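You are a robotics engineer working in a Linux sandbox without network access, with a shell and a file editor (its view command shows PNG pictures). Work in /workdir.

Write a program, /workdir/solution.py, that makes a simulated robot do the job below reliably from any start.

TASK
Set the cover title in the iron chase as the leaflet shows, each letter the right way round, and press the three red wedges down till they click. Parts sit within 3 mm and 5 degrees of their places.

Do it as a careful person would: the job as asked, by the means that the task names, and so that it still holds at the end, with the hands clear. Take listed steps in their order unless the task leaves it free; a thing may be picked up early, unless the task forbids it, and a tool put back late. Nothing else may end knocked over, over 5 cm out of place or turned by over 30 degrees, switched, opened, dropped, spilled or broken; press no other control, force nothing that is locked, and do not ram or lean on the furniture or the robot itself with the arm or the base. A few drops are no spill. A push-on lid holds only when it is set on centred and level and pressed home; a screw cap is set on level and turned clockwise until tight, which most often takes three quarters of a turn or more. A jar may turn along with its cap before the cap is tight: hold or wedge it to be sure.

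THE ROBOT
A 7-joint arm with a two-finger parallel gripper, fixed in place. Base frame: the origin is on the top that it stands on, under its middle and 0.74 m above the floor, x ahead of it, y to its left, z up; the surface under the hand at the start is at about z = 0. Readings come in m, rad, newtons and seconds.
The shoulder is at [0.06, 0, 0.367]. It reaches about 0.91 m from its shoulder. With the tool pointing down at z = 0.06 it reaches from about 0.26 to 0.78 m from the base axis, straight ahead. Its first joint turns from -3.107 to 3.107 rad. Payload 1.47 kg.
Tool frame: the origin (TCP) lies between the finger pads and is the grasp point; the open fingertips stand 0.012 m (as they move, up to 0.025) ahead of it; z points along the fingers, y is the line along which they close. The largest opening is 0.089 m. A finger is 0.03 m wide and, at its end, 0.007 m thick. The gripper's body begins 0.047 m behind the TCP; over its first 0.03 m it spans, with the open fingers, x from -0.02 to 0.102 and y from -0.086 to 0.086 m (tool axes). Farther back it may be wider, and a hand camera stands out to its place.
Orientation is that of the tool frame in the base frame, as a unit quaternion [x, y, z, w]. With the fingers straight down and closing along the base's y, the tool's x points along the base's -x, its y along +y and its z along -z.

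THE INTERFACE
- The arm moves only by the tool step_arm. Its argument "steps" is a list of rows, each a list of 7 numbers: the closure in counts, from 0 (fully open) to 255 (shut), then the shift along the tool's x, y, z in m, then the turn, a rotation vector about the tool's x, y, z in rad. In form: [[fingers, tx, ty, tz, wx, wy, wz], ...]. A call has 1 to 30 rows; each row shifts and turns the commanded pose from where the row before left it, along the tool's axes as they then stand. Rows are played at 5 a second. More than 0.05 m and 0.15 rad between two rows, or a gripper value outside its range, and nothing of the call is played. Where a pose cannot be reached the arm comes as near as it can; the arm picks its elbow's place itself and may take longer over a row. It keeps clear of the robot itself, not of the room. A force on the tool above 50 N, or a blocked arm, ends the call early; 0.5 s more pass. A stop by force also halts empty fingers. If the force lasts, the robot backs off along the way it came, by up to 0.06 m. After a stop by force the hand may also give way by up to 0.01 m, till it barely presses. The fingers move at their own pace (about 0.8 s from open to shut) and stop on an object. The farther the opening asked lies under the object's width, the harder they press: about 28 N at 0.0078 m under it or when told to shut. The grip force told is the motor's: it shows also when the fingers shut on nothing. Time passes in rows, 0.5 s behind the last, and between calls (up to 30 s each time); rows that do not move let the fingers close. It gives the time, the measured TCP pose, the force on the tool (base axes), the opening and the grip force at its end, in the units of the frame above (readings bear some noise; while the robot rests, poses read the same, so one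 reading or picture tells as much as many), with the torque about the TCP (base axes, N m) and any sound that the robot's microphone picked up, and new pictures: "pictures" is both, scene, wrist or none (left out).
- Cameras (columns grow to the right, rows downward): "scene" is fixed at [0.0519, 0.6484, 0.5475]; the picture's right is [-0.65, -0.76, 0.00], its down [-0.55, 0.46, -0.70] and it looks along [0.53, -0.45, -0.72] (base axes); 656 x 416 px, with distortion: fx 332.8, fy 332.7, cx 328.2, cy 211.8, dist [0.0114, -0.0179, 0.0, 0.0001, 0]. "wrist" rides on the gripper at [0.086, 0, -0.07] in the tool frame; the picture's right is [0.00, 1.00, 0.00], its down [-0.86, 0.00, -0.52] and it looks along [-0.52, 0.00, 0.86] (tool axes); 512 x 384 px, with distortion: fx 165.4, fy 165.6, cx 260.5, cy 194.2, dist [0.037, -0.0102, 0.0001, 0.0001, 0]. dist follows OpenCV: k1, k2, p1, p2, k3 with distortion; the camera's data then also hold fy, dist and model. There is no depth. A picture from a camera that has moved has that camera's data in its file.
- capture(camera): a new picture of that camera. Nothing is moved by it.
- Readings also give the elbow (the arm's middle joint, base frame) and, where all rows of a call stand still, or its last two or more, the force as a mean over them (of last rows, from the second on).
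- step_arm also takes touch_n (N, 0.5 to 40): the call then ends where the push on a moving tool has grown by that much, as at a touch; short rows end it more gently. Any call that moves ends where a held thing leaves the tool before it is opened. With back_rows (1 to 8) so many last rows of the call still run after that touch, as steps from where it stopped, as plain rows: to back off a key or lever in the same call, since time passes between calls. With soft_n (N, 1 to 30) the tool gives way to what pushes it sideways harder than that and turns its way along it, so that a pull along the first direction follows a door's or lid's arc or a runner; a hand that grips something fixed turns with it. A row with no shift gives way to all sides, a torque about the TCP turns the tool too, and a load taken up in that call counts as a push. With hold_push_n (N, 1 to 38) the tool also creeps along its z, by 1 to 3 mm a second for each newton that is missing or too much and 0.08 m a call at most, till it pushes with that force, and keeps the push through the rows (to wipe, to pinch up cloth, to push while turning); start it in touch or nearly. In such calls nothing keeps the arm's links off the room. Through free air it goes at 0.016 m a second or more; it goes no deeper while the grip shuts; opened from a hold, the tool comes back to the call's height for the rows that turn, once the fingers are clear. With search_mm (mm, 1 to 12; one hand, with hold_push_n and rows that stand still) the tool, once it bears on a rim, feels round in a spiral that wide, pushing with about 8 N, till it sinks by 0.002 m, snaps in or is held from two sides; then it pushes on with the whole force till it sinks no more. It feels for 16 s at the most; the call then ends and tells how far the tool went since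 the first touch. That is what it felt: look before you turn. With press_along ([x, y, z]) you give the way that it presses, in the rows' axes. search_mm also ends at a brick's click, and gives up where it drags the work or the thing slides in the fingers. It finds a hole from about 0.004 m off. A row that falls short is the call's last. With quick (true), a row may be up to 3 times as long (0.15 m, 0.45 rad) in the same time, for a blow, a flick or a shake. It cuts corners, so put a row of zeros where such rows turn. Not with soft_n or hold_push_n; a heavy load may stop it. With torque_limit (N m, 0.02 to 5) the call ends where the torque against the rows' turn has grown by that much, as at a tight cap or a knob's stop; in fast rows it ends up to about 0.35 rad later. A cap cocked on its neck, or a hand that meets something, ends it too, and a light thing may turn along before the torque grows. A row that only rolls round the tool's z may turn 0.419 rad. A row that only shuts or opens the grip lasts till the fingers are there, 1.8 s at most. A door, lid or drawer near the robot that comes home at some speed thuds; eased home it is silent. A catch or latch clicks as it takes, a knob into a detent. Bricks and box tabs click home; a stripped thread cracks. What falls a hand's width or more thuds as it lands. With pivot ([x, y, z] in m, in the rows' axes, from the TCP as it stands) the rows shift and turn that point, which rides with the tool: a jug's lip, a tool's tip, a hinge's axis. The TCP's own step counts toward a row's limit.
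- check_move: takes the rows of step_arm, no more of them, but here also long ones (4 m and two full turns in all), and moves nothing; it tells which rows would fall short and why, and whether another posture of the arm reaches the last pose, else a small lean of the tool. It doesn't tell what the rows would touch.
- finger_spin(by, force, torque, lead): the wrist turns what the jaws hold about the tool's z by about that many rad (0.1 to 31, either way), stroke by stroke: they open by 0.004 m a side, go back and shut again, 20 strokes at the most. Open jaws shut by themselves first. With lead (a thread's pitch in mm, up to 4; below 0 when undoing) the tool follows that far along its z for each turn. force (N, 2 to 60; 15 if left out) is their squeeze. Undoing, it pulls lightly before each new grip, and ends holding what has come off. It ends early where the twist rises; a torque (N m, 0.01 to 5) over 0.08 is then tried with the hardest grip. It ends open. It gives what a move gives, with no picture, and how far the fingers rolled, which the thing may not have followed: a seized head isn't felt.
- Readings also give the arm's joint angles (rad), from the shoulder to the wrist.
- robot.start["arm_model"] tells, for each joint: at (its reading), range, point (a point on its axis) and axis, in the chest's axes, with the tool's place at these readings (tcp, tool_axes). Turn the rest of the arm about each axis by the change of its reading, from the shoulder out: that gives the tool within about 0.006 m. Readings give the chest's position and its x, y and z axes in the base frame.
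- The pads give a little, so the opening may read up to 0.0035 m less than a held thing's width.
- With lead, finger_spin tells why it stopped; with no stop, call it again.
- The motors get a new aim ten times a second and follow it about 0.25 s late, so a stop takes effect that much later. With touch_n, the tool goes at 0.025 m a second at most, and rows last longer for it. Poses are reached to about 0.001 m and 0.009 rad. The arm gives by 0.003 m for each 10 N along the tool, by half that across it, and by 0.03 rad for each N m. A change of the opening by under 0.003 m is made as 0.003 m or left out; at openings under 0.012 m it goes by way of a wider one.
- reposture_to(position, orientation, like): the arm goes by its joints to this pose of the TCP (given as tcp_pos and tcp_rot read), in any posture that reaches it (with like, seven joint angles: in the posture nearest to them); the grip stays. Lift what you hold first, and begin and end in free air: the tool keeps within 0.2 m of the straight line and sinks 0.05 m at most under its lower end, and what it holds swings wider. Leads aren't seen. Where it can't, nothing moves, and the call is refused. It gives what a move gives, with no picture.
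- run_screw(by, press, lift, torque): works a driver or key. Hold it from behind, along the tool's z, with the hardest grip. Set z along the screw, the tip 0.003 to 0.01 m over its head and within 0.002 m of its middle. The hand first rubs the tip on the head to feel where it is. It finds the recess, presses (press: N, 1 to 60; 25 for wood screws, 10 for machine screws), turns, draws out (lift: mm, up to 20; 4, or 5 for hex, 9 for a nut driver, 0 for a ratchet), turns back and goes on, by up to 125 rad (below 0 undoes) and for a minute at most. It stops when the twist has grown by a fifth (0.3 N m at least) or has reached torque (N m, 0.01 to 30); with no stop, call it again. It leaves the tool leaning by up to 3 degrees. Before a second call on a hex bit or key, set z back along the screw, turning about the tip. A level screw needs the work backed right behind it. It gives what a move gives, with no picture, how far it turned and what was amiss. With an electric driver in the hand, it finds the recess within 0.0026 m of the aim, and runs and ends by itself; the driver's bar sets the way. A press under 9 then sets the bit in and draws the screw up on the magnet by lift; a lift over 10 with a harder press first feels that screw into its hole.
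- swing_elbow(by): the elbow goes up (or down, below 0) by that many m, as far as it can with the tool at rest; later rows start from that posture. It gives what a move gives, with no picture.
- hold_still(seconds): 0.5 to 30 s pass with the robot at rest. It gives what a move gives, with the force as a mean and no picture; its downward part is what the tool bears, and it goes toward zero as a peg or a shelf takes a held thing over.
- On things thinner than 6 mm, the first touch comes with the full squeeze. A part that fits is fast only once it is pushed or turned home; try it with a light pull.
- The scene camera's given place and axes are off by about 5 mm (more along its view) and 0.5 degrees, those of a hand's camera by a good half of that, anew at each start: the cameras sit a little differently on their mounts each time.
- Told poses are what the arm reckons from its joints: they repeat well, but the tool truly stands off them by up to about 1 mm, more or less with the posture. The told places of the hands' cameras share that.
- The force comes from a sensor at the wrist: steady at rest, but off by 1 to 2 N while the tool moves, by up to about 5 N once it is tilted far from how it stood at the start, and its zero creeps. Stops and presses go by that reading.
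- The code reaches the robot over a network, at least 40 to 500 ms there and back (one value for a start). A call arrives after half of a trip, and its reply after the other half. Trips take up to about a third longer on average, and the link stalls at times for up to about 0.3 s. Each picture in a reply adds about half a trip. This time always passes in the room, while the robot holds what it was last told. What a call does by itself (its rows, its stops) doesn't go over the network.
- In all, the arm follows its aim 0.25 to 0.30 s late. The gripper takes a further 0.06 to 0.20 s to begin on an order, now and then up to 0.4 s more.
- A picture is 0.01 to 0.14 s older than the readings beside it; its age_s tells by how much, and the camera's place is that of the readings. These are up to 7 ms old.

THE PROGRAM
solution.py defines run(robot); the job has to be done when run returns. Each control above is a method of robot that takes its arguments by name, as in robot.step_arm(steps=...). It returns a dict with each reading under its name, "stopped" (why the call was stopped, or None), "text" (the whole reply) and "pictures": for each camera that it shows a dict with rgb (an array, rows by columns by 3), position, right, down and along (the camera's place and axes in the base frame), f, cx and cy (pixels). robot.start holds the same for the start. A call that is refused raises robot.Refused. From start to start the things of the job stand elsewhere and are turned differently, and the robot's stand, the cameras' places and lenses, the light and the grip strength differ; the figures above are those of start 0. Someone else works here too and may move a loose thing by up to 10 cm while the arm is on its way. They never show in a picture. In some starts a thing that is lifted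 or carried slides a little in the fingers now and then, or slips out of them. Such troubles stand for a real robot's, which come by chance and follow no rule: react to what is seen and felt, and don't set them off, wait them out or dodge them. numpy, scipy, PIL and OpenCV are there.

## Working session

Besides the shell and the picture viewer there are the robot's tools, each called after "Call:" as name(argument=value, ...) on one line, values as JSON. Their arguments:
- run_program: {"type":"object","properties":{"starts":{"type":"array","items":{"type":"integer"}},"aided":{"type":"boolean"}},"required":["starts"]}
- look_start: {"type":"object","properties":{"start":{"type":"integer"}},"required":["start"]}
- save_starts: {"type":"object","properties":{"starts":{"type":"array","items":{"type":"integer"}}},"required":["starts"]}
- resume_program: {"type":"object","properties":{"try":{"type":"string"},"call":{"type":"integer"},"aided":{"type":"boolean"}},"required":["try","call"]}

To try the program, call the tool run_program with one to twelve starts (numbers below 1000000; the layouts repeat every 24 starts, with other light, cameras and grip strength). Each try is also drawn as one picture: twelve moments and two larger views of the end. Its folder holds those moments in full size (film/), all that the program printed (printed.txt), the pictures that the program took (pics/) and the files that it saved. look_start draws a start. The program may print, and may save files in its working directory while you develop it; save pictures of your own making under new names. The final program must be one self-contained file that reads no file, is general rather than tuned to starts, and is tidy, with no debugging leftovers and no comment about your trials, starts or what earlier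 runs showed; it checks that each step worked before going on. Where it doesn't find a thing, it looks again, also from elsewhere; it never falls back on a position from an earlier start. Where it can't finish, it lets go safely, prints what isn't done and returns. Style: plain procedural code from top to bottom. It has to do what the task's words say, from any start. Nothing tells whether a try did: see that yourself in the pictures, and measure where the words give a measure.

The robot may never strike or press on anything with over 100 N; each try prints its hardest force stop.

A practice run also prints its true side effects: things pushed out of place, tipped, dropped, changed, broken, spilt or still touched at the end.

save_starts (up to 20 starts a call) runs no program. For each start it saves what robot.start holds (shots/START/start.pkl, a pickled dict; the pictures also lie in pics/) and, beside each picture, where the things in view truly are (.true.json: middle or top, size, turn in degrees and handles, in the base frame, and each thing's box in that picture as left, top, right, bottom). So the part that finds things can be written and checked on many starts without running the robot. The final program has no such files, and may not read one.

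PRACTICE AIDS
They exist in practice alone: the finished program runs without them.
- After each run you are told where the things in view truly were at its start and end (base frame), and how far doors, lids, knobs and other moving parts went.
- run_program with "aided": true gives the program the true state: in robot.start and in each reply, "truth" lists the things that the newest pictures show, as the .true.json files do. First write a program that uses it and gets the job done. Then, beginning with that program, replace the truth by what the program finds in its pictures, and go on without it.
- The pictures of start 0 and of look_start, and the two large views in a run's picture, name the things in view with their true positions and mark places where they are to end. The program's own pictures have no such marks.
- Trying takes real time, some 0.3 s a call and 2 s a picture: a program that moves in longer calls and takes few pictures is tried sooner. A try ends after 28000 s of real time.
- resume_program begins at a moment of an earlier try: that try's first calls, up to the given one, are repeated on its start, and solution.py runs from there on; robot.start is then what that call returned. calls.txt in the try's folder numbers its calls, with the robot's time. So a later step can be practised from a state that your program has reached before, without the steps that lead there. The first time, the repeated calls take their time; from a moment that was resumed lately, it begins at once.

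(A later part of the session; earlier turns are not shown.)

```bash
cd /workdir; cat src/00_head.py src/10_geometry.py src/20_arm.py
```

```text
"""Set the cover title in the iron chase as the leaflet shows and lock it with the wedges."""
from functools import lru_cache
from itertools import product
from types import SimpleNamespace as Record

import cv2
import numpy as np
from scipy.linalg import block_diag
from scipy.sparse import csr_matrix
from scipy.spatial import ConvexHull
from scipy.spatial.transform import Rotation

MM = 0.001
UP = np.array([0.0, 0.0, 1.0])
FINGERS_DOWN = np.diag([1.0, -1.0, -1.0])

# The robot: first joint's axis, stand, gripper and hand camera.
SHOULDER = np.array([0.06, 0.0])
STAND = (((0.0, 0.048, 0.083), (0.278, 0.346, 0.036)),
         ((0.0, 0.0, 0.033), (0.22, 0.22, 0.066)),
         ((0.06, 0.0, 0.25), (0.125, 0.125, 0.30)))
WIDE = 0.089
FINGER_WIDTH, FINGER_THICKNESS = 0.030, 0.007
TIP_BY_OPENING = ((0, 0.008, 0.019, 0.037, 0.054, 0.072, 0.089),
                  (0.0241, 0.0247, 0.0249, 0.0243, 0.0218, 0.0181, 0.0118))
CAMERA = np.array([0.086, 0.0, -0.07])
HAND_ROW = 305
WRIST_TURN = 2.6
CARRY_HEIGHT = 0.082

# The bench.
MAT = np.array([0.90, 0.329, 0.006])
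LEAFLET = np.array([0.42, 0.30])
LEAFLET_SLOPE, LEAFLET_FOOT = np.radians(60), 0.18
WALLS = (((0.0, 0.56, 0.5), (2.0, 0.4, 1.2)), ((0.85, 0.0, 0.5), (0.4, 2.0, 1.2)))
CLUTTER = np.array([3.0, 3.0, 0.066])
CELL = 0.002

# The chase: its outside, the bed between its walls, and the ribs that guide the wedges.
CHASE = np.array([0.194, 0.147, 0.015])
BED = np.array([0.1637, 0.1171, 0.012])
LEFTWARDS, UPWARDS = np.array([-1.0, 0.0, 0.0]), np.array([0.0, 1.0, 0.0])
CHASE_LEVEL, CHASE_MATCH = 0.0135, 0.45
RIB = np.array([0.0044, 0.0095])
RIBS = ((-0.071, -0.0538), (-0.0338, -0.0538), (0.0006, -0.0538), (0.0375, -0.0538), (0.0772, -0.0182), (0.0772, 0.0364))

# The parts, in mm. A letter block has its width and the outline of its mirrored face.
BARS = {"long bar": (128.6, 15, 18), "thin strip": (128.6, 8, 18), "side bar": (98, 16, 18)}
WEDGES = {"short wedge": (31.2, 18, 19.6), "long wedge": (49.2, 18, 19.6)}
WEDGE_SHOULDER, WEDGE_TAPER = 0.008, np.array([0.0027, 0.0031])
BLOCK_LENGTH, BLOCK_HEIGHT, RELIEF = 30, 23, 0.003
LETTERS = {
    "A": (23, "10,-12.5 2.4,12.5 -2.4,12.5 -10,-12.5 -5.6,-12.5 -3.6,-6.4 3.6,-6.4 5.6,-12.5|-2.4,-2.3 0,6 2.4,-2.3"),
    "B": (21, "9,-12.5 9,12.5 -2,12.5 -6,11 -8,6.5 -7,3 -4.5,0.6 -8,-2 -9,-6 -7,-10.7 -2,-12.5"
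              "|5,2.2 -2,2.2 -4,5.3 -2,8.4 5,8.4|5,-8.4 -2.6,-8.4 -4.8,-5 -2.6,-1.9 5,-1.9"),
    "C": (22, "-9.4,-6 -6.5,-10.6 -3.3,-12.3 0,-12.8 4.3,-11.7 7.8,-8.3 9.7,-3.3 9.7,3.3 7.8,8.3 4.3,11.7 0,12.8 "
              "-3.3,12.3 -6.5,10.6 -9.2,6.5 -5.3,4.8 -2.8,7.7 0,8.7 3,7.5 5,4 5.6,0 5,-4 3,-7.5 0,-8.7 -2.8,-7.7 -5.5,-4.4"),
    "D": (21, "9.2,-12.5 9.2,12.5 0.5,12.5 -3.6,11.6 -6.9,8.6 -8.8,3.4 -8.8,-3.4 -6.9,-8.6 -3.6,-11.6 0.5,-12.5"
              "|5,-8.4 1,-8.4 -2.2,-7 -4.1,-3.8 -4.6,0 -4.1,3.8 -2.2,7 1,8.4 5,8.4"),
    "E": (20, "8.5,-12.5 8.5,12.5 -7.8,12.5 -7.8,8.4 4.3,8.4 4.3,2.2 -6.8,2.2 -6.8,-1.9 4.3,-1.9 4.3,-8.4 "
              "-8.3,-8.4 -8.3,-12.5"),
    "G": (22, "-9.6,0.8 -9.6,-8 -4.8,-11.8 0,-12.8 4.3,-11.7 7.8,-8.3 9.7,-3.3 9.7,3.3 7.8,8.3 4.3,11.7 0,12.8 "
              "-3.3,12.3 -6.5,10.6 -8.8,6.8 -5,5 -2.8,7.7 0,8.7 3,7.5 5,4 5.6,0 5,-4 3,-7.5 0,-8.7 -3,-8.1 "
              "-5.6,-6 -5.6,-3.1 -0.8,-3.1 -0.8,0.8"),
    "I": (12, "2.1,-12.5 2.1,12.5 -2.1,12.5 -2.1,-12.5"),
    "N": (20, "-9,-12.5 -4.2,-12.5 4.9,5.5 4.9,-12.5 9,-12.5 9,12.5 4.2,12.5 -4.9,-5.5 -4.9,12.5 -9,12.5"),
    "P": (20, "8.6,-12.5 8.6,12.5 -2,12.5 -5.5,11.5 -7.8,9.2 -8.7,5 -7.8,0.6 -5.5,-2 -2,-3.2 4.4,-3.2 4.4,-12.5"
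              "|4.4,0.9 -1.8,0.9 -3.8,2.2 -4.5,4.7 -3.8,7.2 -1.8,8.4 4.4,8.4"),
    "R": (22, "9.4,-12.5 9.4,12.5 -2,12.5 -5.5,11.5 -7.8,9.2 -8.6,5.5 -7.8,2 -4.2,-1.7 -9.3,-12.5 -4.6,-12.5 "
              "0.4,-3.2 5.2,-3.2 5.2,-12.5|5.2,0.9 -1.5,0.9 -3.5,2.2 -4.2,4.8 -3.5,7.2 -1.5,8.4 5.2,8.4"),
    "Y": (22, "2.1,-12.5 2.1,-2 9.3,12.5 4.6,12.5 0,2.6 -4.6,12.5 -9.3,12.5 -2.1,-2 -2.1,-12.5"),
    "*": (14, "0,8.7 -1.8,7.2 -2.3,4.9 -5.2,5.5 -6.7,4.2 -6.3,2.2 -4.5,0 -6.3,-2.2 -6.7,-4.2 -5.2,-5.5 -2.3,-4.9 "
              "-1.8,-7.2 0,-8.7 1.8,-7.2 2.3,-4.9 5.2,-5.5 6.7,-4.2 6.3,-2.2 4.5,0 6.3,2.2 6.7,4.2 5.2,5.5 2.3,4.9 1.8,7.2"),
}
SAME_WHEN_TURNED = "IN*"
LEGIBLE = 0.65

# The leaflet's two lines as they stand in the chase, and all that lies on the bench.
LINES = ("NEDRAG", "*YRAID*")
SPARE = "BCP"
STOCK = [*"".join(LINES), *SPARE, *BARS, "long bar", *WEDGES, "short wedge"]

# Ranges of redness and of yellowness, as against the mat.
HUES = {"block": ((-0.2, 0.2), (-0.3, 0.5)), "long bar": ((0.05, 0.42), (-0.1, 0.6)),
        "thin strip": ((0.3, 1.2), (0.05, 1.0)), "side bar": ((-1.2, -0.25), (-0.5, 0.3)),
        "short wedge": ((0.45, 3.0), (-0.6, 0.1)), "long wedge": ((0.45, 3.0), (-0.6, 0.1))}


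class Trouble(Exception):
    """A step did not work out."""


# ---------------------------------------------------------------- geometry

def turn(vector):
    return cv2.Rodrigues(np.asarray(vector, float))[0]


def turn_vector(matrix):
    return Rotation.from_matrix(matrix).as_rotvec()


def pose(position=(0, 0, 0), axes=np.eye(3)):
    frame = np.eye(4)
    frame[:3, :3], frame[:3, 3] = axes, position
    return frame


def flat(x, y, z, yaw=0.0):
    return pose((x, y, z), turn((0, 0, yaw)))


def inverse(frame):
    return pose(-frame[:3, :3].T @ frame[:3, 3], frame[:3, :3].T)


def carry(frame, points):
    return np.asarray(points, float) @ frame[:3, :3].T + frame[:3, 3]


def shifted(frame, vector):
    return pose(frame[:3, 3] + vector, frame[:3, :3])


def wrap(angle):
    return (angle + np.pi) % (2 * np.pi) - np.pi


def yaw_of(vector):
    return np.arctan2(vector[1], vector[0])


def distance(a, b):
    return np.linalg.norm(a[:2, 3] - b[:2, 3])


def bearing(point):
    return yaw_of(point[:2] - SHOULDER)


def radius(point):
    return np.linalg.norm(point[:2] - SHOULDER)


def tool_axes(heading, lean=(0, 0, 0)):
    """Fingers down and the camera's side towards the heading, then leant over."""
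    return turn(lean) @ turn((0, 0, heading)) @ FINGERS_DOWN


def swing(source, target):
    """The shortest turn, as a vector, that brings one direction onto another."""
    axis = np.cross(source, target)
    sine = np.linalg.norm(axis)
    return axis * np.arctan2(sine, np.dot(source, target)) / max(sine, 1e-9)


def heading_and_lean(frame):
    lean = swing(-UP, frame[:3, 2])
    return yaw_of(turn(-lean) @ frame[:3, 0]), lean


def lattice(low, high, spacing):
    """Points on the faces of a box."""
    ticks = [np.linspace(a, b, int(np.ceil(abs(b - a) / spacing)) + 1) for a, b in zip(low, high)]
    points = np.stack(np.meshgrid(*ticks), -1).reshape(-1, 3)
    return points[(np.isclose(points, low) | np.isclose(points, high)).any(1)]


def gap_to_box(points, frame, size):
    """Signed distance of each point from a box."""
    over = np.abs(carry(inverse(frame), points)) - np.asarray(size) / 2
    return np.linalg.norm(np.maximum(over, 0), axis=-1) + np.minimum(over.max(-1), 0)


# ---------------------------------------------------------------- what the arm can reach

def tip_length(opening):
    return np.interp(opening, *TIP_BY_OPENING)


def forward(model, angles):
    """The tool's pose, the joints' axes and a point on each of them."""
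    axes, points, frame = [], [], pose(model.chest)
    for axis, point, change in zip(model.axis, model.point, angles - model.at):
        axes.append(frame[:3, :3] @ axis)
        points.append(carry(frame, point))
        spin = turn(axis * change)
        frame = frame @ pose(point - spin @ point, spin)
    return frame @ model.tool, np.array(axes), np.array(points)


def posture(model, goal, bend=3.12, twist=WRIST_TURN):
    """Joint angles that reach the pose with the elbow up and no more bend in it or twist in the wrist, or None."""
    position = goal[:3, 3]
    out = np.clip(radius(position - 0.25 * goal[:3, 2]), 0.2, 0.7)
    angles = np.array([bearing(position), 2.2 * out - 0.5, 0, 3.6 - 3.3 * out, 0, 0.7,
                       wrap(bearing(position) - heading_and_lean(goal)[0])])
    ease = np.array([1, 1, 0.15, 1, 1, 1, 1])
    for _ in range(25):
        frame, axes, points = forward(model, angles)
        error = np.r_[position - frame[:3, 3], 0.3 * turn_vector(goal[:3, :3] @ frame[:3, :3].T)]
        if np.linalg.norm(error) < 0.5 * MM:
            roomy = 0.62 < angles[3] < bend and max(abs(angles[4]) + 0.6, abs(angles[6])) < twist and angles[5] > -0.5
            return angles if roomy else None
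        jacobian = np.r_[np.cross(axes, frame[:3, 3] - points).T, 0.3 * axes.T] * ease
        step = ease * (jacobian.T @ np.linalg.solve(jacobian @ jacobian.T + 1e-4 * np.eye(6), error))
        angles = np.clip(angles + step / max(1, np.abs(step).max() / 0.4), *model.limits)
    return None


def finger_boxes(opening):
    """One finger from its tip to its root, as boxes in the tool's frame."""
    tip, inner, side = tip_length(opening), opening / 2, FINGER_WIDTH / 2
    return (((-side, inner, tip - 0.026), (side, inner + FINGER_THICKNESS, tip)),
            ((-0.009, inner, tip - 0.026), (0.009, inner + 0.013, tip - 0.0075)),
            ((-side, inner, tip - 0.05), (side, inner + 0.02, tip - 0.03)),
            ((-side, min(inner, 0.025), tip - 0.10), (side, inner + 0.042, tip - 0.055)))


@lru_cache(None)
def hand_points(opening):
    """Points on the fingertips and on the rest of the hand, in the tool's frame."""
    pieces = [lattice(*box, spacing) for box, spacing in zip(finger_boxes(opening), (0.004, 0.005, 0.01, 0.015))]
    finger, links = np.concatenate(pieces[:2]), np.concatenate(pieces[2:])
    body = np.r_[lattice((-0.022, -0.055, -0.085), (0.022, 0.055, -0.042), 0.015),
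                 lattice((-0.038, -0.045, -0.15), (0.06, 0.045, -0.085), 0.025),
                 lattice((-0.042, -0.042, -0.28), (0.042, 0.042, -0.15), 0.03),
                 lattice((0.06, -0.025, -0.11), (0.103, 0.025, -0.047), 0.012)]
    mirror = [1, -1, 1]
    return np.r_[finger, finger * mirror], np.r_[links, links * mirror, body]


def fixtures(job):
    """The robot's stand, the leaflet and the walls, as boxes."""
    sheet = job.leaflet @ pose(axes=turn((LEAFLET_SLOPE, 0, 0))) @ pose((0, LEAFLET[1] / 2, -0.03))
    return [(pose(middle), np.array(size)) for middle, size in STAND] + [(sheet, np.r_[LEAFLET, 0.06])] \
        + [(job.mat @ pose(middle), np.array(size)) for middle, size in WALLS]


def obstacles(job, left_out=None):
    """The mat, the chase and the parts that lie about, as boxes."""
    boxes = [(job.mat, MAT * (1, 1, 2))]
    if job.chase is not None:
        boxes += chase_walls(job) + [(shifted(job.chase, -BED[2] / 2 * UP), CHASE - BED[2] * UP)]
    return boxes + [box_of(thing) for thing in job.things if thing is not left_out and thing is not job.held]


def room_round(points, margins, boxes):
    """The least distance of the points from the boxes, less their margins."""
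    room = 0.02
    for frame, size in boxes:
        near = (np.abs(points - frame[:3, 3]) < np.abs(frame[:3, :3]) @ size / 2 + 0.025).all(1)
        if near.any():
            room = min(room, (gap_to_box(points[near], frame, size) - margins[near]).min())
    return room


def clearance(job, tool, opening, boxes=(), load=()):
    """Room round the hand and its load: the hand's body needs more of it than the fingertips."""
    fingers, body = hand_points(round(opening, 3))
    points = carry(tool, np.r_[np.reshape(load, (-1, 3)), fingers, body])
    margins = np.r_[np.zeros(len(points) - len(body)), np.full(len(body), 0.004)]
    return min((points[:, 2] - margins).min(), room_round(points, margins, boxes),
               room_round(points, margins + 0.002, fixtures(job)))


def load_of(job):
    """Points on the part in the hand, in the tool's frame."""
    if job.held is None:
        return ()
    return carry(inverse(job.hold), lattice(-size_of(job.held.kind) / 2, size_of(job.held.kind) / 2, 0.005))


# ---------------------------------------------------------------- moving

def tool_pose(reply):
    return pose(reply["tcp_pos"], Rotation.from_quat(reply["tcp_rot"]).as_matrix())


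def between(start, goal, step):
    """Poses on the straight way from start to goal."""
    shift, spin = goal[:3, 3] - start[:3, 3], turn_vector(goal[:3, :3] @ start[:3, :3].T)
    count = int(max(1, np.ceil(np.linalg.norm(shift) / step), np.ceil(np.linalg.norm(spin) / 0.1)))
    return [pose(start[:3, 3] + shift * t, turn(spin * t) @ start[:3, :3]) for t in np.arange(1, count + 1) / count]


def leg(goal, opening=None, step=0.045, rest=1):
    """A straight move, its longest row and the still rows behind it."""
    return Record(goal=goal, opening=opening, step=step, rest=rest)


def rows_for(job, legs):
    rows, poses, frame, opening = [], [], job.aim, job.opening
    for piece in legs:
        opening = opening if piece.opening is None else piece.opening
        for following in between(frame, piece.goal, piece.step) + [piece.goal] * piece.rest:
            change = inverse(frame) @ following
            closure = np.clip(255 * (1 - opening / WIDE), 0, 255)
            rows.append([float(v) for v in (closure, *change[:3, 3], *turn_vector(change[:3, :3]))])
            poses.append((following, opening))
            frame = following
    return rows, poses


def take_reply(job, reply, aim):
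    """Note a reply, and keep the commanded pose in step with the measured one."""
    job.reply, job.tool = reply, tool_pose(reply)
    job.clicks += "snap" in str(reply.get("heard")) or "click" in str(reply.get("heard"))
    if job.held is not None:
        job.held.frame = job.tool @ inverse(job.hold)
    error = job.tool[:3, 3] - aim[:3, 3]
    twist = turn_vector(job.tool[:3, :3] @ aim[:3, :3].T)
    if np.linalg.norm(reply["contact_force"]) > 4:
        job.aim = aim
    else:
        share = 1.0 if np.linalg.norm(error) > 1.5 * MM else 0.4
        lag = 1.0 if np.linalg.norm(twist) > 0.015 else 0.4
        job.aim = pose(aim[:3, 3] + share * error, turn(lag * twist) @ aim[:3, :3])


def move(job, legs, picture=False, touch=None, bear=None):
    """Play the legs. With touch, stop at that force and tell whether it came to that; with bear, press down with it."""
    rows, poses = rows_for(job, legs)
    guard = {} if touch is None else {"touch_n": touch}
    if bear is not None:
        guard.update(hold_push_n=bear, press_along=(-job.aim[2, :3]).tolist())
    for begin in range(0, len(rows), 30):
        end = min(begin + 30, len(rows))
        wanted = "wrist" if picture and end == len(rows) else "none"
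        reply = job.robot.step_arm(steps=rows[begin:end], pictures=wanted, **guard)
        aim, job.opening = poses[end - 1]
        short = "out of reach" in reply["text"]
        take_reply(job, reply, tool_pose(reply) if reply["stopped"] or short or bear else aim)
        if touch is not None and "force" in (reply["stopped"] or ""):
            return True
        if reply["stopped"] or short:
            raise Trouble(reply["stopped"] or "a pose is out of reach")
    return False


def set_fingers(job, opening, picture=False):
    row = [float(np.clip(255 * (1 - opening / WIDE), 0, 255)), 0, 0, 0, 0, 0, 0]
    reply = job.robot.step_arm(steps=[row] * (1 + (opening != job.opening)), pictures="wrist" if picture else "none")
    job.opening = opening
    take_reply(job, reply, job.aim)


def roomier(job, frame, draw, lift):
    """The pose, lifted and drawn away from the robot's stand and the walls."""
    inward = carry(job.mat, [np.clip(carry(inverse(job.mat), frame[:3, 3])[0], -0.3, 0.3), 0, 0])
    inward[:2] += (inward[:2] - SHOULDER) * max(0, 0.33 / radius(inward) - 1)
    way = (inward - frame[:3, 3]) * [1, 1, 0]
    return shifted(frame, way * min(1, draw / max(np.linalg.norm(way), MM)) + lift * UP)


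def arc(start, goal):
    """Poses round the robot from start to goal; the wrist goes the way that its joint allows."""
    ends = [np.r_[bearing(frame[:3, 3]), radius(frame[:3, 3]), frame[2, 3], lean,
                  np.clip(wrap(bearing(frame[:3, 3]) - heading), -WRIST_TURN, WRIST_TURN)]
            for frame in (start, goal) for heading, lean in [heading_and_lean(frame)]]
    return [pose((*(SHOULDER + out * np.array([np.cos(angle), np.sin(angle)])), z), tool_axes(angle - wrist, lean))
            for angle, out, z, *lean, wrist in np.linspace(*ends, 5)]


def sweep_of(model, start, end):
    """The tool's poses as the joints go evenly from one posture to another."""
    count = int(np.linalg.norm((end - start) * (20, 20, 20, 16, 10, 10, 6))) + 3
    return [forward(model, angles)[0] for angles in np.linspace(start, end, count)]


def route(job, goal):
    """Stops, with their joint angles, by which the hand gets to the goal through free air; None if there are none."""
    boxes, load, opening = obstacles(job) + [(pose(), CLUTTER)], load_of(job), job.reply["opening"]
    least = min(0.008, *(clearance(job, frame, opening, boxes, load) - 2 * MM for frame in (job.aim, goal)))

    def is_free(start, end):
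        path = sweep_of(job.model, start, end)
        points = np.array([frame[:3, 3] for frame in path])
        return np.linalg.norm(points - np.linspace(points[0], points[-1], len(path)), axis=1).max() < 0.16 \
            and points[:, 2].min() > points[[0, -1], 2].min() - 0.035 \
            and all(clearance(job, frame, opening, boxes, load) > least for frame in path[1:-1])

    for draw, lift in ((0, 0.03), (0.06, 0.05), (0.06, 0), (0, 0.10), (0.12, 0.10), (0.06, 0.16)):
        frames = arc(*(roomier(job, frame, draw, lift) for frame in (job.aim, goal))) + [goal]
        ahead = [(frame, posture(job.model, frame, 3.15, 3.0)) for frame in frames]
        if ahead[-1][1] is None:
            raise Trouble("a pose is out of reach")
        ahead, stops = [stop for stop in ahead if stop[1] is not None], [(job.aim, np.array(job.reply["joint angles"]))]
        while ahead:
            index = next((i for i in range(len(ahead))[::-1] if is_free(stops[-1][1], ahead[i][1])), None)
            if index is None:
                break
            stops.append(ahead[index])
            ahead = ahead[index + 1:]
        if not ahead:
            return stops[1:]
    return None


def travel(job, goal, opening=None, picture=False):
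    """Go to a pose above the things on the bench. The arm goes by its joints, and so keeps its elbow up."""
    opening = job.opening if opening is None else opening
    if opening < job.opening:
        set_fingers(job, opening)
    stops = route(job, goal)
    for _ in range(3):
        if stops is None:
            move(job, [leg(roomier(job, job.aim, 0.04, 0.05), step=0.015)])
            stops = route(job, goal)
    if stops is None:
        raise Trouble("there is no free way for the hand")
    for frame, angles in stops:
        try:
            reply = job.robot.reposture_to(position=frame[:3, 3].tolist(), like=angles.tolist(),
                                           orientation=Rotation.from_matrix(frame[:3, :3]).as_quat().tolist())
        except job.robot.Refused:
            path = sweep_of(job.model, np.array(job.reply["joint angles"]), angles)
            move(job, [leg(passing, step=0.02, rest=0) for passing in path[1:-1]] + [leg(frame, step=0.02)])
            continue
        take_reply(job, reply, tool_pose(reply) if reply["stopped"] else frame)
        if reply["stopped"]:
            raise Trouble(reply["stopped"])
    if picture or opening != job.opening:
        set_fingers(job, opening, picture)


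def rise(job):
    """Straight up to where the hand and its load are over all things."""
    points = np.r_[np.reshape(load_of(job), (-1, 3)), hand_points(round(job.reply["opening"], 3))[0]]
    lack = 0.05 - carry(job.aim, points)[:, 2].min()
    if lack > MM:
        move(job, [leg(shifted(job.aim, lack * UP), step=0.008)])


def viewpoint(job, target, height, ahead, heading=None, firm=0.02):
    """A free pose whose camera is that high, with the target that far ahead of the fingers."""
    if heading is None:
        heading = heading_and_lean(job.aim)[0]
    outward = np.r_[(target[:2] - SHOULDER) / radius(target), 0]
    options = product(np.linspace(-np.pi, np.pi, 17)[1:], (0, 0.25, -0.25, -0.5), (0, -0.03, 0.03, -0.06, -0.1),
                      (0, 0.04, 0.08))
    for swerve, lean, slide, extra in sorted(options, key=lambda o: firm * abs(o[0]) + 0.15 * abs(o[1])
                                            + abs(o[2]) + 1.1 * o[3]):
        axes = tool_axes(heading + swerve, lean * np.cross(outward, UP))
        depth = (height + extra - target[2] + (axes @ ((ahead + slide, 0, 0) - CAMERA))[2]) / -axes[2, 2]
        tool = pose(target - axes @ (ahead + slide, 0, depth), axes)
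        lowest = carry(tool, np.concatenate(hand_points(WIDE)))[:, 2].min()
        if ahead + slide < 0.115 and lowest > 0.045 and clearance(job, tool, WIDE, obstacles(job)) > 0.01 \
                and posture(job.model, tool, bend=2.9) is not None:
            return tool
    raise Trouble("no place to look from")
```

```bash
cd /workdir; cat src/45_grips.py
```

```text
# ---------------------------------------------------------------- the places in the chase

def slot_for(kind, place, aside, across, depth, offset=0.0, pushes=(LEFTWARDS, UPWARDS), yaw=0.0, snug=False):
    """Where a part belongs, how far aside it is set down, how it is held for that and which ways it is pushed."""
    place = flat(*place, CHASE[2] / 2 - BED[2] + size_of(kind)[2] / 2, yaw)
    return Record(kind=kind, place=place, entry=shifted(place, MM * np.r_[aside, 0]), across=across, depth=depth * MM,
                  offset=offset * MM, pushes=pushes, snug=snug, tries=0, begun=False, presses=0, clicked=False)


def lay_out():
    """The slots in the leaflet's order. Parts go in with room for the fingers and are then pushed home."""
    left, top = -BED[0] / 2, BED[1] / 2
    slots, y = [], top
    for bar, line in zip(("long bar", "thin strip"), LINES):
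        length, width, _ = size_of(bar)
        slots.append(slot_for(bar, (left + length / 2, y - width / 2), (3, -18), 1, 11, snug=True))
        x, y = left, y - width - BLOCK_LENGTH * MM
        for letter in line:
            width, length, _ = size_of(letter)
            slots.append(slot_for(letter, (x + width / 2, y + length / 2), (4, -10.5), 1, 11.5,
                                  (FINGER_WIDTH - width) / 2 / MM + 1.5, snug=True))
            x += width
    length, width, _ = size_of("long bar")
    slots.append(slot_for("long bar", (left + length / 2, y - width / 2), (30, -6), 1, 11.5, 51.5))
    x, y = left + length, y - width
    length, width, _ = size_of("side bar")
    slots.append(slot_for("side bar", (x + width / 2, top - length / 2), (5, -16.5), 1, 6.5, -50, (UPWARDS, LEFTWARDS),
                          np.pi / 2))
    for first, second in (RIBS[:2], RIBS[2:4]):
        slots.append(slot_for("short wedge", ((first[0] + second[0]) / 2, (y - top) / 2), (0, -0.5), 0, 7.5, -8.5, ()))
    slots.append(slot_for("long wedge", ((x + width - left) / 2, (RIBS[4][1] + RIBS[5][1]) / 2), (0.5, 0), 0, 7.5, -8.5,
                          (), np.pi / 2))
    return slots


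def miss_of(job, thing, slot):
    """How far a part is off the slot: along the chase's axes, and by what angle."""
    frame = inverse(job.chase) @ thing.frame
    angle = min(np.linalg.norm(turn_vector(frame[:3, :3] @ same @ slot.place[:3, :3].T)) for same in likenesses(thing.kind))
    return frame[:3, 3] - slot.place[:3, 3], angle


def part_in(job, slot):
    """The part that stands in the slot or where it can be pushed into it from, or None."""
    aside = np.abs(slot.entry[:3, 3] - slot.place[:3, 3])
    reach = np.maximum(aside + 0.006, 0.018) if slot.pushes else aside + 0.004
    for thing in job.things:
        if thing.kind == slot.kind and thing is not job.held:
            (x, y, z), angle = miss_of(job, thing, slot)
            if -0.004 < x < reach[0] and -reach[1] < y < 0.004 and abs(z) < 0.004 and angle < 0.35:
                return thing
    return None


def is_placed(job, thing):
    return in_chase(job, thing) and any(thing is part_in(job, slot) for slot in job.slots if slot.kind == thing.kind)


def stray_part(job):
    """The topmost of the parts that lie on the chase but in no slot, or None."""
    strays = [thing for thing in job.things if in_chase(job, thing) and not is_placed(job, thing)]
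    return max(strays, key=lambda thing: thing.frame[2, 3], default=None)


def outline_in_chase(job, thing):
    return carry(inverse(job.chase) @ thing.frame, hull_of(thing.kind))


def is_backed(job, thing, way):
    """Whether another part stands behind it, which a push that way has to go through."""
    across, own = np.cross(UP, way), outline_in_chase(job, thing)
    for other in others_than(job, thing):
        corners = outline_in_chase(job, other)
        shared = min((own @ across).max(), (corners @ across).max()) - max((own @ across).min(), (corners @ across).min())
        if in_chase(job, other) and shared > 0.005 and -0.004 < (own @ way).min() - (corners @ way).max() < 0.02:
            return True
    return False


def way_to_go(job, thing, slot, way):
    """How far the hindmost corner of a part is from home."""
    return (carry(slot.place, hull_of(thing.kind)) @ way).min() - (outline_in_chase(job, thing) @ way).min()


def push_due(job, thing, slot):
    """The way in which a part in its slot still has to be pushed, or None."""
    for way in slot.pushes:
        slack = 0.003 if way is UPWARDS and thing.kind in LETTERS else 0.0022
        if way_to_go(job, thing, slot, way) > slack and not is_backed(job, thing, way):
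            return way
    return None


# ---------------------------------------------------------------- choosing grips

def way_in(job, thing, hold):
    """How the open hand gets to that grip on the part, and back with it; None if it can't."""
    size = size_of(thing.kind)
    tool, width = thing.frame @ hold, np.abs(hold[:3, 1]) @ size
    if clearance(job, tool, width, obstacles(job, thing)) < 1.5 * MM or posture(job.model, tool) is None:
        return None
    boxes, load = obstacles(job), carry(inverse(hold), lattice(-size / 2, size / 2, 0.01))
    height = max(CARRY_HEIGHT, carry(thing.frame, hull_of(thing.kind))[:, 2].max() + 0.052)
    outward = turn((0, 0, bearing(tool[:3, 3])))[:, 0]
    for spare, out, draw in product((0.014, 0.008), (UP - tool[:3, 1] * tool[2, 1], -tool[:3, 2]), (0, 0.04, 0.08)):
        path = [shifted(tool, back * out) for back in (0, 0.01, 0.02, 0.03)]
        path.append(shifted(path[-1], draw * outward))
        path.append(shifted(path[-1], max(0, height - path[-1][2, 3]) * UP))
        if all(clearance(job, frame, width + spare, boxes) > 2 * MM for frame in path) \
                and clearance(job, path[-1], width, (), load) > 0.005 and posture(job.model, path[-1]) is not None:
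            return Record(hold=hold, width=width, opening=width + spare, tool=tool, hover=path[-1],
                          back=[leg(path[3], step=0.006, rest=0), leg(path[4], step=0.01, rest=0), leg(path[5], step=0.015)])
    return None


def hover_over(tool):
    return shifted(tool, max(0.03, CARRY_HEIGHT - tool[2, 3]) * UP)


def setting_grip(job, thing, slot):
    """A grip with which the part can go straight into the slot, or None."""
    size, options = size_of(thing.kind), []
    for less, same, sign in product((0, 0.003), likenesses(thing.kind), (1, -1)):
        if (thing.frame[:3, :3] @ same)[2, 2] < 0.85 or less > slot.depth / 3:
            continue
        closing = sign * np.eye(3)[slot.across]
        seat = pose(slot.offset * np.eye(3)[1 - slot.across] + (size[2] / 2 - slot.depth + less + tip_length(size[slot.across])) * UP,
                    np.c_[np.cross(UP, closing), closing, -UP])
        goal = job.chase @ slot.entry @ seat
        ends = [posture(job.model, frame) for frame in (thing.frame @ pose(axes=same) @ seat, goal, hover_over(goal))]
        if all(angles is not None for angles in ends) and clearance(job, goal, size[slot.across]) > 2 * MM:
            options.append((less, max(abs(angles[6]) for angles in ends), same, seat))
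    for _, _, same, seat in sorted(options, key=lambda option: option[:2]):
        grip = way_in(job, thing, pose(axes=same) @ seat)
        if grip:
            grip.same = same
            return grip
    return None


def turns_left(kind, up):
    """How often a part that has this direction up must be turned over in the hand to be upright."""
    if max((same @ up)[2] for same in likenesses(kind)) > 0.9:
        return 0
    across = np.abs(np.cross(up, UP))
    return 1 if across.max() > 0.5 and across @ size_of(kind) < 0.06 else 2


def turns_to_go(thing):
    return turns_left(thing.kind, up_of(thing.kind, thing.frame[:3, :3]))


def pad_points(kind, across):
    """Points on the faces of a part that the pads press on, and the area that each stands for."""
    low, high = -size_of(kind) / 2, size_of(kind) / 2
    if across != 2 and kind in LETTERS:
        high[2] -= RELIEF
    if across != 2 and kind in WEDGES:
        low[2] = high[2] - WEDGE_SHOULDER
    ticks = [[0.0] if axis == across else np.arange(low[axis] + MM, high[axis], 2 * MM) for axis in range(3)]
    return np.array(list(product(*ticks))), (2 * MM) ** 2


def squared(hold):
    """A grip as it is once the pads have centred the part and squared it up."""
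    closing = np.round(hold[:3, 1])
    hold = pose(axes=turn(swing(hold[:3, 1], closing))) @ hold
    return shifted(hold, -closing * (closing @ hold[:3, 3]))


def holds_with(thing, across, tool, axes, laid):
    """The grips with those tool axes that stay off the ground, now and when the part is laid down, and their costs.

    The part has the axes once it is gripped, and is then turned by laid."""
    width, corners = size_of(thing.kind)[across], hull_of(thing.kind) @ thing.frame[:3, :3].T
    along = np.cross(tool[:, 1], UP) / np.linalg.norm(np.cross(tool[:, 1], UP))
    rising = np.cross(along, tool[:, 1])
    tips = corners_of((FINGER_WIDTH, width + 2 * FINGER_THICKNESS + 0.01, 1e-6)) @ tool.T
    body = (hand_points(0.03)[1] - tip_length(width) * UP) @ tool.T
    spare = height_of(thing.kind, laid @ axes) + min((tips @ laid[2]).min(), (body @ laid[2]).min() - 0.004)
    pads, cell = pad_points(thing.kind, across)
    for gap, slide in product((0.003, 0.006, 0.0095), np.linspace(-1, 1, 17) * ((corners @ along).max() + 0.008)):
        lift = max(corners[:, 2].min() + gap, corners[:, 2].max() - 0.024) - tips[:, 2].min()
        tip = slide * along + lift / rising[2] * rising
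        if rising @ laid[2] > 0.7:
            tip += max(0, gap - spare - tip @ laid[2]) / (rising @ laid[2]) * rising
        low = spare + tip @ laid[2]
        x, _, z = ((pads @ axes.T - tip) @ tool).T
        area = cell * ((np.abs(x) < FINGER_WIDTH / 2) & (z < 0) & (z > -0.03)).sum()
        if low > 0.002 and area > 25 * MM ** 2:
            hold = pose(axes=thing.frame[:3, :3].T) @ pose(tip - tip_length(width) * tool[:, 2], tool)
            yield hold, 1e-4 / area + 8 * abs(slide) + 0.001 / min(gap, low)


def turning_grips(thing, most_left):
    """Grips on a part, each with the way up in which it can put the part down again; the best first."""
    kind, grips = thing.kind, []
    now = up_of(kind, thing.frame[:3, :3])
    for across, sign, lean, roll, up in product(range(3), (1, -1), np.radians(np.arange(-60, 61, 15)),
                                                (0, 0.33, -0.33), ups_of(kind)):
        if size_of(kind)[across] > 0.06 or max(abs(now[across]), abs(up[across])) > 0.1 or now @ up < (0.9 if roll else -0.5) \
                or turns_left(kind, up) > min(turns_left(kind, now), most_left):
            continue
        axes = turn(roll * np.cross(thing.frame[:3, across], UP)) @ thing.frame[:3, :3]
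        closing = sign * axes[:, across]
        fingers = turn(lean * closing) @ turn(swing(closing * (1, 1, 0), closing)) @ -UP
        laid = turn(swing(axes @ up, UP))
        righting = swing(laid @ fingers, -UP)
        slant = np.linalg.norm(righting)
        drop = max(0, slant - 1.07)  # what the hand can't lean, the part tips by itself once it is let go
        if drop <= (0 if kind in BARS else 0.28):
            laid = turn(righting * drop / max(slant, 1)) @ laid
            effort = 0.3 * (abs(lean) + slant) + 2 * abs(roll) + 6 * drop
            grips += [Record(left=turns_left(kind, up), cost=cost + effort, hold=hold, axes=laid @ axes,
                             family=(across, sign, lean, roll, *up))
                      for hold, cost in holds_with(thing, across, np.c_[np.cross(closing, fingers), closing, fingers], axes, laid)]
    return sorted(grips, key=lambda grip: (grip.left, grip.cost))


def free_spots(job, thing):
    """Roomy spots on the mat, the best first: where the arm is at its ease, then farther out, where the hand can lean."""
    points = carry(job.mat, list(product(np.arange(-0.42, 0.43, 0.015), np.arange(-0.135, 0.125, 0.015), [0.015])))
    boxes = [box_of(other) for other in others_than(job, thing)] + [(job.chase, CHASE)]
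    room = np.min([gap_to_box(points, frame, size) for frame, size in boxes], axis=0)
    room = np.minimum(room, 0.025 - gap_to_box(points, job.mat, MAT + UP))
    worth = np.minimum(room, 0.045 + size_of(thing.kind).max() / 2) \
        - 0.1 * np.abs(carry(inverse(job.mat), points)[:, 1] + 0.02) \
        - 0.05 * np.linalg.norm(points - thing.frame[:3, 3], axis=1)
    spots, radii = [], np.linalg.norm(points[:, :2] - SHOULDER, axis=1)
    for count, wanted, weight in ((5, 0.47, 0.2), (10, 0.62, 0.5)):
        for point in points[np.argsort(weight * np.abs(radii - wanted) - worth)]:
            if len(spots) < count and all(np.linalg.norm(point - spot) > 0.045 for spot in spots):
                spots.append(point)
    return spots


def supposing(job, thing, put):
    """The job as it would stand with the part put there."""
    return Record(**{**vars(job), "things": others_than(job, thing) + [put], "held": None})


def can_go_on(job, thing, slot):
    """Whether the part, lying so, can be got into the slot by moves that each bring it nearer to upright."""
    left = turns_to_go(thing)
    return (staging_grip(job, thing, slot, left - 1) if left else setting_grip(job, thing, slot)) is not None


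def putting_place(job, thing, hold, axes, suits=lambda then, put: True):
    """A suitable place on the mat where the part, held so, can be put down with those axes or turned from them."""
    size = size_of(thing.kind)
    heading = heading_and_lean(pose(axes=axes) @ hold)[0] - bearing(thing.frame[:3, 3])
    swerves = sorted(np.arange(0, 2 * np.pi, np.pi / 6), key=lambda swerve: abs(wrap(swerve)) + abs(wrap(heading + swerve)))
    for spot, swerve in product(free_spots(job, thing), swerves):
        turned = turn((0, 0, swerve + bearing(spot) - bearing(thing.frame[:3, 3]))) @ axes
        put = Record(kind=thing.kind, frame=pose((*spot[:2], MAT[2] + height_of(thing.kind, turned)), turned))
        then = supposing(job, thing, put)
        outline = carry(put.frame, lattice(-size / 2, size / 2, 0.008))
        if within(job.mat, MAT - 0.02, outline).all() and not within(job.chase, CHASE, outline).any() \
                and room_round(outline, np.zeros(len(outline)), obstacles(then, put)[1:]) > 0.0135:
            grip = way_in(then, put, hold)
            if grip and suits(then, put):
                return grip
    return None


def staging_grip(job, thing, slot, most_left=2):
    """A grip with which the part can be put down at a handier place, upright if it can be, or None."""
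    tried, dead_ends = set(), [thing.frame]

    def suits(then, put):
        if any(np.abs(put.frame - frame).max() < 0.03 for frame in dead_ends):
            return False
        dead_ends.append(put.frame)
        return slot is None or can_go_on(then, put, slot)

    for option in turning_grips(thing, most_left):
        grip = option.family not in tried and way_in(job, thing, option.hold)
        if grip:
            tried.add(option.family)
            grip.put = putting_place(job, thing, squared(option.hold), option.axes, suits)
            if grip.put:
                return grip
    return None


def drag_poses(job, thing):
    """The tool's poses from and to which shut fingers on top of a part slide it to where it can be gripped."""
    size, middle = size_of(thing.kind), thing.frame[:3, 3]
    level = turn(tilt_of(thing.kind, thing.frame)) @ thing.frame[:3, :3]
    outline, boxes = carry(thing.frame, lattice(-size / 2, size / 2, 0.006)), obstacles(job, thing)
    on_table = middle[2] < height_of(thing.kind, level) + 0.002
    barriers = (boxes if on_table else boxes[1:]) + fixtures(job)

    def room(points):
        return room_round(points + 0.002 * UP, np.zeros(len(points)), [box for box in barriers if box[1][2] > 0.005])

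    def worth(way):
        edge = gap_to_box((outline + way) * (1, 1, 0), job.mat, MAT + UP)
        return min(room(outline + way), max(edge.min(), -edge.max())) - 0.1 * np.linalg.norm(way) \
            - 0.05 * abs(radius(middle + way) - 0.47)

    ways = [turn((0, 0, angle))[:, 0] * length for angle in np.arange(0, 2 * np.pi, np.pi / 8) for length in (0.02, 0.04, 0.06)]
    ways = [way for way in ways if min(room(outline + way * t) for t in np.linspace(0, 1, 7)) > min(room(outline), 0.003) - MM]
    long_axis = thing.frame[:3, size.argmax()] * size.max()
    for way in sorted(ways, key=worth, reverse=True)[:16]:
        put = Record(kind=thing.kind, frame=pose((*(middle + way)[:2], ground(job, middle + way) + height_of(thing.kind, level)), level))
        if staging_grip(supposing(job, thing, put), put, None) is None:
            continue
        for lean, along, swerve in product((0, 0.3, -0.3, 0.55), (0, 0.3, -0.3), np.arange(0, 2 * np.pi, np.pi / 4)):
            axes = tool_axes(yaw_of(long_axis) + swerve, lean * turn((0, 0, bearing(middle)))[:, 1])
            tips = hand_points(0.0)[0] @ axes.T
            contact = tips[tips[:, 2] < tips[:, 2].min() + 0.5 * MM].mean(0)
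            start = pose(middle + along * long_axis + height_of(thing.kind, level) * UP - contact, axes)
            if all(clearance(job, shifted(tool, 0.002 * UP), 0.0, boxes) > MM and posture(job.model, tool) is not None
                   for tool in (start, shifted(start, way), shifted(start, 0.04 * UP))):
                return start, shifted(start, way)
    raise Trouble(f"{name_of(thing.kind)} can't be slid into the open")


def push_poses(job, thing, slot, way):
    """The opening, and the tool's poses from and to which the fingers' edges push the part home."""
    ahead = job.chase[:3, :3] @ way
    corners, across = carry(thing.frame, hull_of(thing.kind)), np.cross(UP, ahead)
    home = (carry(job.chase @ slot.place, hull_of(thing.kind)) @ ahead).min() + 0.002
    opening, options = 0.05 if np.ptp(corners @ across) > 0.08 else 0.0, []
    for height, gap, aside, sign in product((0.004, 0.014), (0.003, 0.0015), (0, 0.002, -0.002, 0.005, -0.005), (1, -1)):
        axes = tool_axes(yaw_of(sign * ahead))
        middle = thing.frame[:3, 3] + aside * across
        middle[2] = floor_height(job) + height + tip_length(opening)
        start, end = (pose(middle + (face - FINGER_WIDTH / 2 - middle @ ahead) * ahead, axes)
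                      for face in ((corners @ ahead).min() - gap, home))
        end = shifted(end, 0.0005 * job.chase[:3, :3] @ (way - LEFTWARDS - UPWARDS))
        if abs(wrap(bearing(middle) - yaw_of(axes[:, 0]))) < WRIST_TURN:
            room = min(gap, 0.002, *(clearance(job, tool, opening, obstacles(job, thing))
                                     for tool in (start, shifted(start, 0.001 * ahead))))
            cost = -room - 0.1 * gap + 0.03 * height + 0.1 * abs(aside) \
                + 1e-4 * abs(wrap(yaw_of(axes[:, 0]) - yaw_of(job.aim[:3, 0])))
            options.append((cost, room, start, end))
    for _, room, start, end in sorted(options, key=lambda option: option[0]):
        if room > 0.5 * MM and clearance(job, end, opening) > 0 and posture(job.model, start) is not None:
            return opening, start, end
    raise Trouble(f"there is no room to push {name_of(thing.kind)}")
```

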